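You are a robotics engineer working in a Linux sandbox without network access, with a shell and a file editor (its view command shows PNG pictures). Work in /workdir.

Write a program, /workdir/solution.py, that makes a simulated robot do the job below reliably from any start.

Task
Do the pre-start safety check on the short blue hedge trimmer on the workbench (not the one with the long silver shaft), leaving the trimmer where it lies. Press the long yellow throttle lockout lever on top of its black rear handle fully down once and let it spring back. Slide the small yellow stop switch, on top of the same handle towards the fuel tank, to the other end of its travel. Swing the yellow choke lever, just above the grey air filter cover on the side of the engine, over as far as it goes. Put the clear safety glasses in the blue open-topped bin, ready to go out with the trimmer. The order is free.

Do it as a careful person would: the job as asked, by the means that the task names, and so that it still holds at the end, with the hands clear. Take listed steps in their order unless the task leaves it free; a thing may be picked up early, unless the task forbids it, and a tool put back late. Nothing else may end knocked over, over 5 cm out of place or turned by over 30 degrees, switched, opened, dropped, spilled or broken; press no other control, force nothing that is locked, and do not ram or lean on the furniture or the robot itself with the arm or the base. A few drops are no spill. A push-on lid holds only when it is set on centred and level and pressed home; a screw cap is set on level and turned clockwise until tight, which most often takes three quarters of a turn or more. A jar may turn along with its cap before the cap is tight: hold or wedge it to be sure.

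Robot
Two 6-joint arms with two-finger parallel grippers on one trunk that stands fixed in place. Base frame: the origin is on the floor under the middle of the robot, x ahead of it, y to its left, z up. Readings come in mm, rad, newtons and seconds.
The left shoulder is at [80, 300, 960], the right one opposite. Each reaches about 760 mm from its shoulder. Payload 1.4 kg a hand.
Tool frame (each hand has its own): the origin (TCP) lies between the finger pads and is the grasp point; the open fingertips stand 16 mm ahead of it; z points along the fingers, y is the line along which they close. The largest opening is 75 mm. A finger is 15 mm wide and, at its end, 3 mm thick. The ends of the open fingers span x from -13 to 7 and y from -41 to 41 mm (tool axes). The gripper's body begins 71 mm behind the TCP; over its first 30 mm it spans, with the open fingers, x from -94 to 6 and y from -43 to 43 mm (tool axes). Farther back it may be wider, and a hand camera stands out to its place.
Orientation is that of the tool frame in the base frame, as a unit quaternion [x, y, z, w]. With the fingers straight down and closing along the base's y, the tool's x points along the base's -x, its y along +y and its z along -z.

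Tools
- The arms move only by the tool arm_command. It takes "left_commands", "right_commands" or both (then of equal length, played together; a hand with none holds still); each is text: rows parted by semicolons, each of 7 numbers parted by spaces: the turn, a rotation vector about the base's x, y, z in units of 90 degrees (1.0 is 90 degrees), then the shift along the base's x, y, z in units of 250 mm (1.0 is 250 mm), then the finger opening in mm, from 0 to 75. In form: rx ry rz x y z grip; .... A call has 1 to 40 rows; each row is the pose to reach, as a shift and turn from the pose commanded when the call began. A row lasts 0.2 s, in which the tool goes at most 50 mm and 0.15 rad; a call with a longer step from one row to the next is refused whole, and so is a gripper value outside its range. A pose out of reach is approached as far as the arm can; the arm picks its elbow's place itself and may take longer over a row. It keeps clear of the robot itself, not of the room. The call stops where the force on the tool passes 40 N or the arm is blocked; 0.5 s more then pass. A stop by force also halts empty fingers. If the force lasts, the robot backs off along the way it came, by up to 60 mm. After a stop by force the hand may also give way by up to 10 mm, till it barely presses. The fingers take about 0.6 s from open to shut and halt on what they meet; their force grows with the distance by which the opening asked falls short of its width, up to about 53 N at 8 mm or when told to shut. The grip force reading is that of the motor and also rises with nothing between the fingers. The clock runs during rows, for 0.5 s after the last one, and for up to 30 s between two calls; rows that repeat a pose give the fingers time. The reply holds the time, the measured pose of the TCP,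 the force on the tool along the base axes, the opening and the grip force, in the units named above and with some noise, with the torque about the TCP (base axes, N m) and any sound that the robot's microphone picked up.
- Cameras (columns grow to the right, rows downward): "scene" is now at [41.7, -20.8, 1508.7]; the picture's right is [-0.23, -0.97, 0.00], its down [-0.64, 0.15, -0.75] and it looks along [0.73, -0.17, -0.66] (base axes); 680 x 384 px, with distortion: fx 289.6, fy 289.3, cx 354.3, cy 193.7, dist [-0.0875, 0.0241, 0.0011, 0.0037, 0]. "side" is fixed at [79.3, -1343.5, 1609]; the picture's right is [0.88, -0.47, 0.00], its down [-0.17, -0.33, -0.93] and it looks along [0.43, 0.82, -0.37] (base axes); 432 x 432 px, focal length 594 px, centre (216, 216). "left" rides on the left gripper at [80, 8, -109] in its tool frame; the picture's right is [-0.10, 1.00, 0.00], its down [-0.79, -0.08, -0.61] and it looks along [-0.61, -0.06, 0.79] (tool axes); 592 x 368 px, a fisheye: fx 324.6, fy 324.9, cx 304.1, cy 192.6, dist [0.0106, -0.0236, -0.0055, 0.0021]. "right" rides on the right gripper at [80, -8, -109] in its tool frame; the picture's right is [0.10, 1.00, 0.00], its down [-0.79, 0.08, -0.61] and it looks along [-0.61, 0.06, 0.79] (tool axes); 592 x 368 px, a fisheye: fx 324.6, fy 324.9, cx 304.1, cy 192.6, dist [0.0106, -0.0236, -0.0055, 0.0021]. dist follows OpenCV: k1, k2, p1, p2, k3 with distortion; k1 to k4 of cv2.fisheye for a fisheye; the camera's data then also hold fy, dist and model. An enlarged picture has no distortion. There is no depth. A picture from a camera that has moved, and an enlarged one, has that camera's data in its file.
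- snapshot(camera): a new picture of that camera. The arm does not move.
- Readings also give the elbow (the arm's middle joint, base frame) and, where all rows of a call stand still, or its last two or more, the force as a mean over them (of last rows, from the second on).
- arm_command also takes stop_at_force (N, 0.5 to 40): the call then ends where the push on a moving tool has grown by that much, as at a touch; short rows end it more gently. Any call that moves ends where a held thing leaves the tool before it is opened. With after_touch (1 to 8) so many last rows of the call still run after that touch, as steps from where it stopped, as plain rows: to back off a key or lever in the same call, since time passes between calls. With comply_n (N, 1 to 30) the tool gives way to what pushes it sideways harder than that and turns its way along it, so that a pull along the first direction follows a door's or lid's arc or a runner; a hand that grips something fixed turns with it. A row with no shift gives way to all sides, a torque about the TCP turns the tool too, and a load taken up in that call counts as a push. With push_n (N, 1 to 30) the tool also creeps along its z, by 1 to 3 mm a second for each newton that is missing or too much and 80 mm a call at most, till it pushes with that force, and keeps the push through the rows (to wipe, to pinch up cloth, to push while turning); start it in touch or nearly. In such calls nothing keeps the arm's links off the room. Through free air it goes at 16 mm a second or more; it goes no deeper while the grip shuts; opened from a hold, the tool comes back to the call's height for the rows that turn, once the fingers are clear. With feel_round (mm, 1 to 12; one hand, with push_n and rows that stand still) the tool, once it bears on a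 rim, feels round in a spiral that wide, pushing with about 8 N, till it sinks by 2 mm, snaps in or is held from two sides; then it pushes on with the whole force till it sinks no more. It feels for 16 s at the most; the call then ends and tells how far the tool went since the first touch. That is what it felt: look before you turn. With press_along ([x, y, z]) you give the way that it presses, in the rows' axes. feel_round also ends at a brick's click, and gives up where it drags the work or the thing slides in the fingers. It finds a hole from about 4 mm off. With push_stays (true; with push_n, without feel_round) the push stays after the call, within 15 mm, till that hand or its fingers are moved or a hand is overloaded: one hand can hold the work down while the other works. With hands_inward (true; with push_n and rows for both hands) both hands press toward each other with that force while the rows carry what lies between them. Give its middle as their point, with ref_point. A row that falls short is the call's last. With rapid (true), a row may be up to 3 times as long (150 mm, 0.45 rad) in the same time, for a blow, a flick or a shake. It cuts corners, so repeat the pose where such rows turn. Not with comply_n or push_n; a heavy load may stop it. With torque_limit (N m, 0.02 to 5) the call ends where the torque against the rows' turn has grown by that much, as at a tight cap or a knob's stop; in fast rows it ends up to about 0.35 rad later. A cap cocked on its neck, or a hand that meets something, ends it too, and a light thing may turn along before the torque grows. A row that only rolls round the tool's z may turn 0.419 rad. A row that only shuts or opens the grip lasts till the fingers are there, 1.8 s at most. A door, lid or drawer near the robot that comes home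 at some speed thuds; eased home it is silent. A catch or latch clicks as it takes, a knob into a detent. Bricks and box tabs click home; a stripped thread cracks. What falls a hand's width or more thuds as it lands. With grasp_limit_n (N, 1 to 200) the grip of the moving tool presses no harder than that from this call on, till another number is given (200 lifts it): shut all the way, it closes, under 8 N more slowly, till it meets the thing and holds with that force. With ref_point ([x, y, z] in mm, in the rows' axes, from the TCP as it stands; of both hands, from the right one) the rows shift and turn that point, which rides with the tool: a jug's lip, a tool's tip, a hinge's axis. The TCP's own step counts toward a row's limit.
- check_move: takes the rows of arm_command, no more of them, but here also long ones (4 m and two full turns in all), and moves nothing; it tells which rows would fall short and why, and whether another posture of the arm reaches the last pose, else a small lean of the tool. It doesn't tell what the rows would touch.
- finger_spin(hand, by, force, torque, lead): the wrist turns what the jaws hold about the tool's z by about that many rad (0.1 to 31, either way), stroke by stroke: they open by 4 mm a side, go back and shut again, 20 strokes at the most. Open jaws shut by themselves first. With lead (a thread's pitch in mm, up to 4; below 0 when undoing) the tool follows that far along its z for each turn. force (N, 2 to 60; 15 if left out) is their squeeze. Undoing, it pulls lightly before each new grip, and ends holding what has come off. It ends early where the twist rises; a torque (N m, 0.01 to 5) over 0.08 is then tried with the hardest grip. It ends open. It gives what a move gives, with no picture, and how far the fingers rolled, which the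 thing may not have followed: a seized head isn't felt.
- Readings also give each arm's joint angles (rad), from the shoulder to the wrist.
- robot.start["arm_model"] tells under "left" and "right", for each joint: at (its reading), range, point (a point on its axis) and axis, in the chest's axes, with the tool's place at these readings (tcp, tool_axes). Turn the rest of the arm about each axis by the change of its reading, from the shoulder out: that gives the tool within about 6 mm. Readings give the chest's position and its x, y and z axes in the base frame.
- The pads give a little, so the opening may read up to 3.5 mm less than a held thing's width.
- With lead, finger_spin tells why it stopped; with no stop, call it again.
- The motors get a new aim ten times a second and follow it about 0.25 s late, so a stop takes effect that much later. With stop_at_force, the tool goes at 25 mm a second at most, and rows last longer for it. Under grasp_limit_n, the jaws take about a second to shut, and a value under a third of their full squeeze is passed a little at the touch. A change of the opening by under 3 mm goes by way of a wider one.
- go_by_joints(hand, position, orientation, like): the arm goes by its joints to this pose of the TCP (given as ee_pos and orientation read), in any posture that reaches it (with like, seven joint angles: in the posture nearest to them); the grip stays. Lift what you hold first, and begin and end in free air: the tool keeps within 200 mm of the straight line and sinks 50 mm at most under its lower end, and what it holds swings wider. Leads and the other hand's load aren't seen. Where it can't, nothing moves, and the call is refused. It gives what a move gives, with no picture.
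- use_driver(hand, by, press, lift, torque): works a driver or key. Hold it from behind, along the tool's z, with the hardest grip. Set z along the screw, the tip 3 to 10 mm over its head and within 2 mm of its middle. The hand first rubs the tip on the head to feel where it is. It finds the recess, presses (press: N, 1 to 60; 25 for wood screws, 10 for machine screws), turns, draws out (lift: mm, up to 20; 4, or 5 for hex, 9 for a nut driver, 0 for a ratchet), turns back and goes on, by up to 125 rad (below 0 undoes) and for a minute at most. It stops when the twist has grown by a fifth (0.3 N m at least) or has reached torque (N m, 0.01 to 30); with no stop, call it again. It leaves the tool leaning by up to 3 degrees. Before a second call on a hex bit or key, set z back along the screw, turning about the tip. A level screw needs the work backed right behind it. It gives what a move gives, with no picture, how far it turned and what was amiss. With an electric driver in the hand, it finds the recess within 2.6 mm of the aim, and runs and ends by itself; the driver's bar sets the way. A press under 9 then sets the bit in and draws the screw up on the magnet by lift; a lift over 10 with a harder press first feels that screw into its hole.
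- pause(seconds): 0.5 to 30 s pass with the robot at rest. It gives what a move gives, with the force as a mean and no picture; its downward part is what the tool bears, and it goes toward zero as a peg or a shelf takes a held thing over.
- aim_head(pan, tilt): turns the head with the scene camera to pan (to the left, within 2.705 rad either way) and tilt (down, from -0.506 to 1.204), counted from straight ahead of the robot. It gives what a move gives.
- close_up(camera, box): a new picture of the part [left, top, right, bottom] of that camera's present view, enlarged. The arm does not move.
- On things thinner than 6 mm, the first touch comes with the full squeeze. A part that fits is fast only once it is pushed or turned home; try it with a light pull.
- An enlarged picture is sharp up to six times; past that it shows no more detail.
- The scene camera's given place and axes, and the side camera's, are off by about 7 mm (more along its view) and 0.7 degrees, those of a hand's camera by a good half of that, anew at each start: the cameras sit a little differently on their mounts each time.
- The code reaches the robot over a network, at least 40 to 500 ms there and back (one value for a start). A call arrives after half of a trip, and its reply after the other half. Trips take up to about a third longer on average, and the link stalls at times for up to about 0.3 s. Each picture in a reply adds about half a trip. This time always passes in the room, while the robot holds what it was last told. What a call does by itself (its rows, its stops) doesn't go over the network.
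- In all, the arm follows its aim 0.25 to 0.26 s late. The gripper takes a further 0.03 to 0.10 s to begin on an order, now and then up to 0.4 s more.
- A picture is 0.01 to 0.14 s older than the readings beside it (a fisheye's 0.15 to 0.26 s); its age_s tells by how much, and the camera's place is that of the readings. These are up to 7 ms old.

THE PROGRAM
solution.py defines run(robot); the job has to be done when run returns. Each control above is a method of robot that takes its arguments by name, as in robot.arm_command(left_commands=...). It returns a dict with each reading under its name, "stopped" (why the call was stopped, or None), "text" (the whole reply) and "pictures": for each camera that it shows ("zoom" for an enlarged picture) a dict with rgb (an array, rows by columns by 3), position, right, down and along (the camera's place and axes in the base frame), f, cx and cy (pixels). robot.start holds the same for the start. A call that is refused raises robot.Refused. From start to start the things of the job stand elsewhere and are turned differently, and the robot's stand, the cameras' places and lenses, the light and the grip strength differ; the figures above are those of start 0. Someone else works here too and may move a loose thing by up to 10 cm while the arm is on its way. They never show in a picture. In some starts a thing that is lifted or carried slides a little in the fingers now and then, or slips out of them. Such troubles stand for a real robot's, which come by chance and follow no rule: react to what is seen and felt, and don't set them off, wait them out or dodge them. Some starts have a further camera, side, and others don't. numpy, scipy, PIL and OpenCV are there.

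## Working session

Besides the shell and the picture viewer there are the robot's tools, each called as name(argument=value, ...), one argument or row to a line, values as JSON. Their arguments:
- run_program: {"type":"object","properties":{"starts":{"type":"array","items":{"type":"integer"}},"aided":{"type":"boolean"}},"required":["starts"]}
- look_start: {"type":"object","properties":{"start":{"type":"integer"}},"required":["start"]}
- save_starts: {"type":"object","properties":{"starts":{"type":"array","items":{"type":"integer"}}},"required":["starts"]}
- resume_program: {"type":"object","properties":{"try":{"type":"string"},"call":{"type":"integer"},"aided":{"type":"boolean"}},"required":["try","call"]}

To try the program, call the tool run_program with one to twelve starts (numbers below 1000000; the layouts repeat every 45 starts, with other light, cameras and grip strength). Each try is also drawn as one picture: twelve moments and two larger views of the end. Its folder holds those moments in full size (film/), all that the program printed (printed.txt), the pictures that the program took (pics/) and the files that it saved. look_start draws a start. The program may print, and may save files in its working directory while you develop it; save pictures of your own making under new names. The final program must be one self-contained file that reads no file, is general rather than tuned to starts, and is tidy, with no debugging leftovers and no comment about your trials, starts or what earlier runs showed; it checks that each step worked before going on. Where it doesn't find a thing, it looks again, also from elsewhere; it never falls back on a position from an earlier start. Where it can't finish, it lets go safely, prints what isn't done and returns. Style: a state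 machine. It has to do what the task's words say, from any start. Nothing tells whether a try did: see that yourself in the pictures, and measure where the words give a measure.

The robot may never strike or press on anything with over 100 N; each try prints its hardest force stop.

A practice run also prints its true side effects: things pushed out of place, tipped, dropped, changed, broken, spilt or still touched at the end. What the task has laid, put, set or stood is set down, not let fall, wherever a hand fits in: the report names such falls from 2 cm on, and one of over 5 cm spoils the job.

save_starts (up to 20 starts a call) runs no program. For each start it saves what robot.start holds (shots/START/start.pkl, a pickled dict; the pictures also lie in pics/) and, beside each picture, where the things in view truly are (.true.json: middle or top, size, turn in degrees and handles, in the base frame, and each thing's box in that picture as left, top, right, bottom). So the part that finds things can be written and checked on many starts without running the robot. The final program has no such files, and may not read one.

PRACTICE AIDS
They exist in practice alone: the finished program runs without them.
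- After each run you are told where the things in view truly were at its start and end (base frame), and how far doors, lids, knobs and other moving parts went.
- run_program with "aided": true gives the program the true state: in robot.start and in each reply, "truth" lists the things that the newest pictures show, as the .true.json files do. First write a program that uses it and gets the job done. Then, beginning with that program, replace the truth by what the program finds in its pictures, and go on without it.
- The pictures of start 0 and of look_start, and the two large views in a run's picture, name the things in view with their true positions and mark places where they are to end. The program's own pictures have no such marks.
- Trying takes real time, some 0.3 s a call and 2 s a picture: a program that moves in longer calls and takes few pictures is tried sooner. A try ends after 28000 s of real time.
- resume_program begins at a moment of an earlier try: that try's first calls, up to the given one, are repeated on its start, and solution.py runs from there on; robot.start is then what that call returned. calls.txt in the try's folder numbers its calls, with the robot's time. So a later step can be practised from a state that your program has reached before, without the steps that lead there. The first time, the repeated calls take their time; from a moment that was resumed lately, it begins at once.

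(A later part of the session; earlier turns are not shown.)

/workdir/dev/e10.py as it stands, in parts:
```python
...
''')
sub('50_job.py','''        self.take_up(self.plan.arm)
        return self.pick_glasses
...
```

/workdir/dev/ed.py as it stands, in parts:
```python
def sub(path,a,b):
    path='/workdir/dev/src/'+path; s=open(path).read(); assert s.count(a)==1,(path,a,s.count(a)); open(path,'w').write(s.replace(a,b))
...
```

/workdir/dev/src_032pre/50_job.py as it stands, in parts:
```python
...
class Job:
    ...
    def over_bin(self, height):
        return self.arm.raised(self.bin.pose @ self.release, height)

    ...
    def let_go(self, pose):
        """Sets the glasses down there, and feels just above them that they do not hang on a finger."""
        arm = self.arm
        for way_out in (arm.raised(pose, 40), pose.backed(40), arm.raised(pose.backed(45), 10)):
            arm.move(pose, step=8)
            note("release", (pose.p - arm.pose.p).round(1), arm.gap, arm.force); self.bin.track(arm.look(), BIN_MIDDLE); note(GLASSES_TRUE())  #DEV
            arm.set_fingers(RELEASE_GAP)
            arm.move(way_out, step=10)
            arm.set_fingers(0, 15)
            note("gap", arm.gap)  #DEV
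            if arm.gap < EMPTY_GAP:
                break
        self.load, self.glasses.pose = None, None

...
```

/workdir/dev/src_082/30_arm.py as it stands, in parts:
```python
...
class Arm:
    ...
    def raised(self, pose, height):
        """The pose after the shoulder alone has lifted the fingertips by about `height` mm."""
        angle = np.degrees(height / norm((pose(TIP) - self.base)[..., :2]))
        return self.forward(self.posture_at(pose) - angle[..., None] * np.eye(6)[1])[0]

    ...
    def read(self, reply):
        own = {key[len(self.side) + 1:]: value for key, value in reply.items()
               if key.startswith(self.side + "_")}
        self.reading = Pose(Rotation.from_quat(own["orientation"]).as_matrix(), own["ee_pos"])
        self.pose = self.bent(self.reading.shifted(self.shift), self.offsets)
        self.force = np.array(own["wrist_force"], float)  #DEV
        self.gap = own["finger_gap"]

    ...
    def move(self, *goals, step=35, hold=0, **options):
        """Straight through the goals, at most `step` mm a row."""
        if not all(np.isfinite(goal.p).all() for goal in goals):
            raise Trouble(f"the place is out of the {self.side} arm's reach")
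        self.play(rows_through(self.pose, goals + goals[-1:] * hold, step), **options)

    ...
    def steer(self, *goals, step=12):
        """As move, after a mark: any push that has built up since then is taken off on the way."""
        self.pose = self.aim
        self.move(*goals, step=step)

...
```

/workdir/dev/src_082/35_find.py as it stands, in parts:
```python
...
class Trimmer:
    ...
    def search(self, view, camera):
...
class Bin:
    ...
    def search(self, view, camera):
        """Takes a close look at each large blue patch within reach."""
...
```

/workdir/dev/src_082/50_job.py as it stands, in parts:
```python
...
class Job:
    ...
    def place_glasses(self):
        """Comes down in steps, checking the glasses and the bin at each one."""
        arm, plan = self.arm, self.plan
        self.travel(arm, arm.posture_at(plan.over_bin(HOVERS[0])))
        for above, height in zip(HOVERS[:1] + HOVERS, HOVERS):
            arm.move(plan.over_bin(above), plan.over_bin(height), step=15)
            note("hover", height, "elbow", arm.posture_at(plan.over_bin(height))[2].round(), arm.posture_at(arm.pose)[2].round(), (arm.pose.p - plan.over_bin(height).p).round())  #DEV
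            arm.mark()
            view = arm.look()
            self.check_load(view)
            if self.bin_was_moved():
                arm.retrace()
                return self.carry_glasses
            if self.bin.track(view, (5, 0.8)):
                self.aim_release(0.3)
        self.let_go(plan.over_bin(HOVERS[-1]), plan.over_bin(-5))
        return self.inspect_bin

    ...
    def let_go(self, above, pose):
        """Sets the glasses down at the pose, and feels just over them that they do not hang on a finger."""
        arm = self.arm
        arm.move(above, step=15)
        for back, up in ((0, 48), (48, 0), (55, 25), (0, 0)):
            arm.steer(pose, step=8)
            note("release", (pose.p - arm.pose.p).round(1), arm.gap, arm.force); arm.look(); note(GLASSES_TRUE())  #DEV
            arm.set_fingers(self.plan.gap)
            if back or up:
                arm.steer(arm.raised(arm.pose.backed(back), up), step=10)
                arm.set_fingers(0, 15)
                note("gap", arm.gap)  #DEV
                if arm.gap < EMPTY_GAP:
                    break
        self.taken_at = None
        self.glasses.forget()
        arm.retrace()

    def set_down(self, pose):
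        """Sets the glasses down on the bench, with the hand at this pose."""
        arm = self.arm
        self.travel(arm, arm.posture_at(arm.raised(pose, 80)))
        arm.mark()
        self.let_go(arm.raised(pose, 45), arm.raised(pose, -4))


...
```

```bash
cd /workdir/dev; cat > st3.py <<'E'
import glob,re,numpy as np
rows=[]
for d in sorted(glob.glob('/workdir/runs/07[0-9]_start*')+glob.glob('/workdir/runs/08[0-9]_start*')):
    try: L=open(d+'/notes.txt').read().split('\n')
    except: continue
    last=None; view=None; hov=[]
    for l in L:
        if l.startswith('  view'): view=[float(v) for v in re.findall(r'-?\d+\.?\d*',l.split('[')[1])]; hov=[]
        if l.startswith('hover'): hov.append(float(re.findall(r'-?\d+\.?\d*',l.split('[')[1])[2]))
        if l.startswith('replan'): last=l
        if l.startswith('release') and last:
            e=[float(v) for v in re.findall(r'-?\d+\.?\d*',l)]; m=re.search(r'low=(-?\d+).*clear=(-?\d+) q=\[(-?\d+), (-?\d+), (-?\d+)',last)
            rows.append((e[2],d.split('/')[-1],int(m[1]),int(m[2]),int(m[4]),int(m[5]),view[1],hov[-4:],e[4:7])); last=None
for r in sorted(rows): print(*r)
E
python3 st3.py | awk 'NR<=22 || NR%3==0' | cut -c1-120
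```

```text
-22.4 074_start653 2 1 61 29 28.0 [-3.0, -0.0, 1.0, 4.0] [-0.4, -0.5, 1.9]
-21.6 074_start674 -12 2 61 30 21.0 [-10.0, 11.0, -4.0, 2.0] [-1.8, -0.2, 1.9]
-20.4 074_start660 -12 14 57 39 27.0 [-6.0, -0.0, 5.0, -1.0] [-8.4, -0.6, 1.8]
-20.3 082_start748 -12 1 52 39 27.0 [-0.0, -0.0, 2.0, -2.0] [-11.8, 0.9, 2.6]
-20.0 079_start735 -12 4 49 38 21.0 [0.0, 1.0, -2.0, 0.0] [1.2, -4.1, 5.4]
-19.8 082_start764 -12 3 54 38 28.0 [-7.0, 5.0, -1.0, -0.0] [5.1, -0.3, 6.3]
-19.8 083_start745 -12 8 50 39 4.0 [-4.0, 2.0, -0.0, 4.0] [-5.9, 1.1, 1.4]
-19.3 082_start744 -12 3 54 37 17.0 [-4.0, -1.0, -1.0, 2.0] [-17.1, 2.8, -2.7]
-19.2 083_start923 -12 1 60 30 32.0 [-2.0, 5.0, -3.0, 2.0] [-4.4, 1.3, 3.2]
-18.9 074_start666 -12 9 51 48 36.0 [-4.0, 1.0, -2.0, -1.0] [-4.2, -0.4, 1.7]
-18.2 083_start750 0 12 57 37 22.0 [-6.0, 6.0, -2.0, -2.0] [-5.5, -0.4, 0.7]
-17.9 083_start944 -2 2 65 30 26.0 [-12.0, 10.0, -11.0, 6.0] [2.1, 0.0, 2.3]
-17.4 082_start788 -12 2 56 38 35.0 [3.0, 1.0, 1.0, 2.0] [-10.4, 0.8, -0.4]
-17.1 074_start658 -12 2 56 36 26.0 [-3.0, 3.0, -2.0, 6.0] [-10.5, 2.5, 1.1]
-16.9 074_start654 -3 3 61 30 17.0 [-0.0, 7.0, -3.0, -1.0] [2.0, -0.1, 3.2]
-16.9 074_start698 2 1 63 29 29.0 [6.0, -3.0, 2.0, 1.0] [-10.7, 1.0, -1.6]
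-16.5 074_start661 -7 2 61 30 21.0 [-10.0, 4.0, 3.0, -4.0] [-5.6, 0.7, 0.9]
-15.9 073_start614 2 3 49 39 19.0 [-3.0, 4.0, -3.0, 1.0] [-7.7, -0.6, 0.0]
-15.5 080_start788 15 1 54 38 30.0 [1.0, -0.0, 3.0, -1.0] [-3.2, 1.2, -0.1]
-15.4 074_start699 -6 2 61 30 17.0 [1.0, -1.0, -1.0, 3.0] [-6.4, 1.4, 1.2]
-15.0 070_start598 -2 3 56 31 21.0 [] [-5.1, 0.4, 1.1]
-14.3 079_start741 2 16 41 54 14.0 [0.0, -2.0, 2.0, -1.0] [0.7, -1.6, 2.3]
-11.7 073_start620 2 3 49 38 9.0 [-1.0, 2.0, -0.0, 0.0] [0.4, 0.5, 2.7]
-11.2 083_start755 2 4 48 38 10.0 [-3.0, 2.0, -1.0, 3.0] [-6.0, 1.1, -2.4]
-10.7 083_start747 2 10 44 49 5.0 [-3.0, 1.0, -2.0, 3.0] [2.6, -0.1, 3.4]
-10.3 079_start734 2 9 24 84 4.0 [0.0, 3.0, -1.0, 2.0] [-4.7, 3.3, 0.7]
-10.0 073_start610 1 4 50 38 23.0 [-4.0, 1.0, 2.0, -4.0] [-11.4, -0.3, -1.8]
-9.9 083_start754 2 13 45 49 11.0 [-1.0, 4.0, -4.0, 2.0] [1.6, 0.4, 3.1]
-9.6 083_start751 0 2 61 30 24.0 [-3.0, 4.0, 1.0, -3.0] [9.0, -0.2, 3.6]
-8.8 079_start732 2 14 44 52 32.0 [2.0, -0.0, -1.0, 0.0] [5.3, -1.7, 3.5]
-8.3 079_start770 0 3 51 38 17.0 [2.0, 0.0, 3.0, -2.0] [1.6, -0.4, 4.4]
-8.1 079_start737 2 17 15 101 -22.0 [2.0, -2.0, -1.0, 2.0] [-0.9, 0.8, 1.5]
-6.6 079_start739 2 3 49 38 12.0 [-0.0, -1.0, 0.0, -2.0] [-12.0, 3.8, -2.1]
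-4.4 079_start736 2 14 46 45 2.0 [-3.0, -0.0, 1.0, -1.0] [-0.8, 0.3, 4.5]
1.8 080_start764 52 2 57 30 30.0 [5.0, -8.0, 7.0, -8.0] [3.1, -0.2, 1.8]
```

```bash
cd /workdir/runs/083_start750; grep -n "hover\|release\|replan" notes.txt | cut -c1-150; awk 'NR>=58 && NR<=84' calls.txt | sed 's/commands[^;]*;.*;/.../' | cut -c1-190
```

```text
34:release [ 1.   0.8 -3.3] 4.1 [-2.9  1.  -0.8]
78:replan 11 x=-19 dip=55 fwd=16 lean=0 back=-0 q=None -> fall=10 low=-0 tilt=21 roll=12 clear=11 q=[5, 57, 38, 34, 23, 30]
80:hover 195 elbow 38.0 39.0 [-1.  0. -6.]
85:replan 10 x=-20 dip=54 fwd=17 lean=0 back=-0 q=None -> fall=10 low=1 tilt=21 roll=11 clear=11 q=[4, 56, 38, 34, 24, 30]
86:hover 145 elbow 38.0 39.0 [-1. -1.  6.]
91:replan 10 x=-22 dip=54 fwd=19 lean=0 back=-0 q=None -> fall=10 low=0 tilt=21 roll=12 clear=12 q=[4, 56, 38, 34, 25, 31]
92:hover 95 elbow 38.0 38.0 [ 0.  2. -2.]
97:replan 12 x=-19 dip=54 fwd=16 lean=0 back=0 q=None -> fall=10 low=-0 tilt=21 roll=12 clear=12 q=[5, 56, 39, 34, 24, 31]
98:hover 45 elbow 39.0 39.0 [ 0.  1. -2.]
102:replan 12 x=-19 dip=54 fwd=16 lean=0 back=0 q=None -> fall=10 low=-0 tilt=21 roll=12 clear=12 q=[5, 57, 37, 34, 24, 30]
103:release [  2.3  -2.1 -18.2] 4.2 [-5.5 -0.4  0.7]
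58 166.9 s snapshot
59 171.5 s arm_command
60 171.8 s snapshot
61 172.2 s close_up
62 177.6 s arm_command
63 178.8 s arm_command
64 179.0 s snapshot
65 179.8 s close_up
66 183.0 s arm_command
67 183.3 s snapshot
68 184.1 s close_up
69 187.2 s arm_command
70 187.5 s snapshot
71 188.3 s close_up
72 191.6 s arm_command
73 191.8 s snapshot
74 192.3 s close_up
75 194.9 s arm_command
76 196.6 s arm_command
77 197.0 s snapshot
78 198.9 s arm_command
79 201.1 s arm_command
80 203.9 s arm_command
81 208.5 s arm_command
82 212.1 s arm_command
83 212.4 s snapshot
84 212.8 s close_up
```

```bash
cd /workdir/dev; python3 - <<'E'
from ed import *
sub('50_job.py',"            arm.steer(pose, step=8)\n","            arm.move(pose, step=8)\n")
sub('50_job.py',"plan.over_bin(-5))","plan.over_bin(2))")
sub('50_job.py',"arm.raised(pose, -4))","arm.raised(pose, -1))")
E
./build.sh
```

```text
(no output)
```

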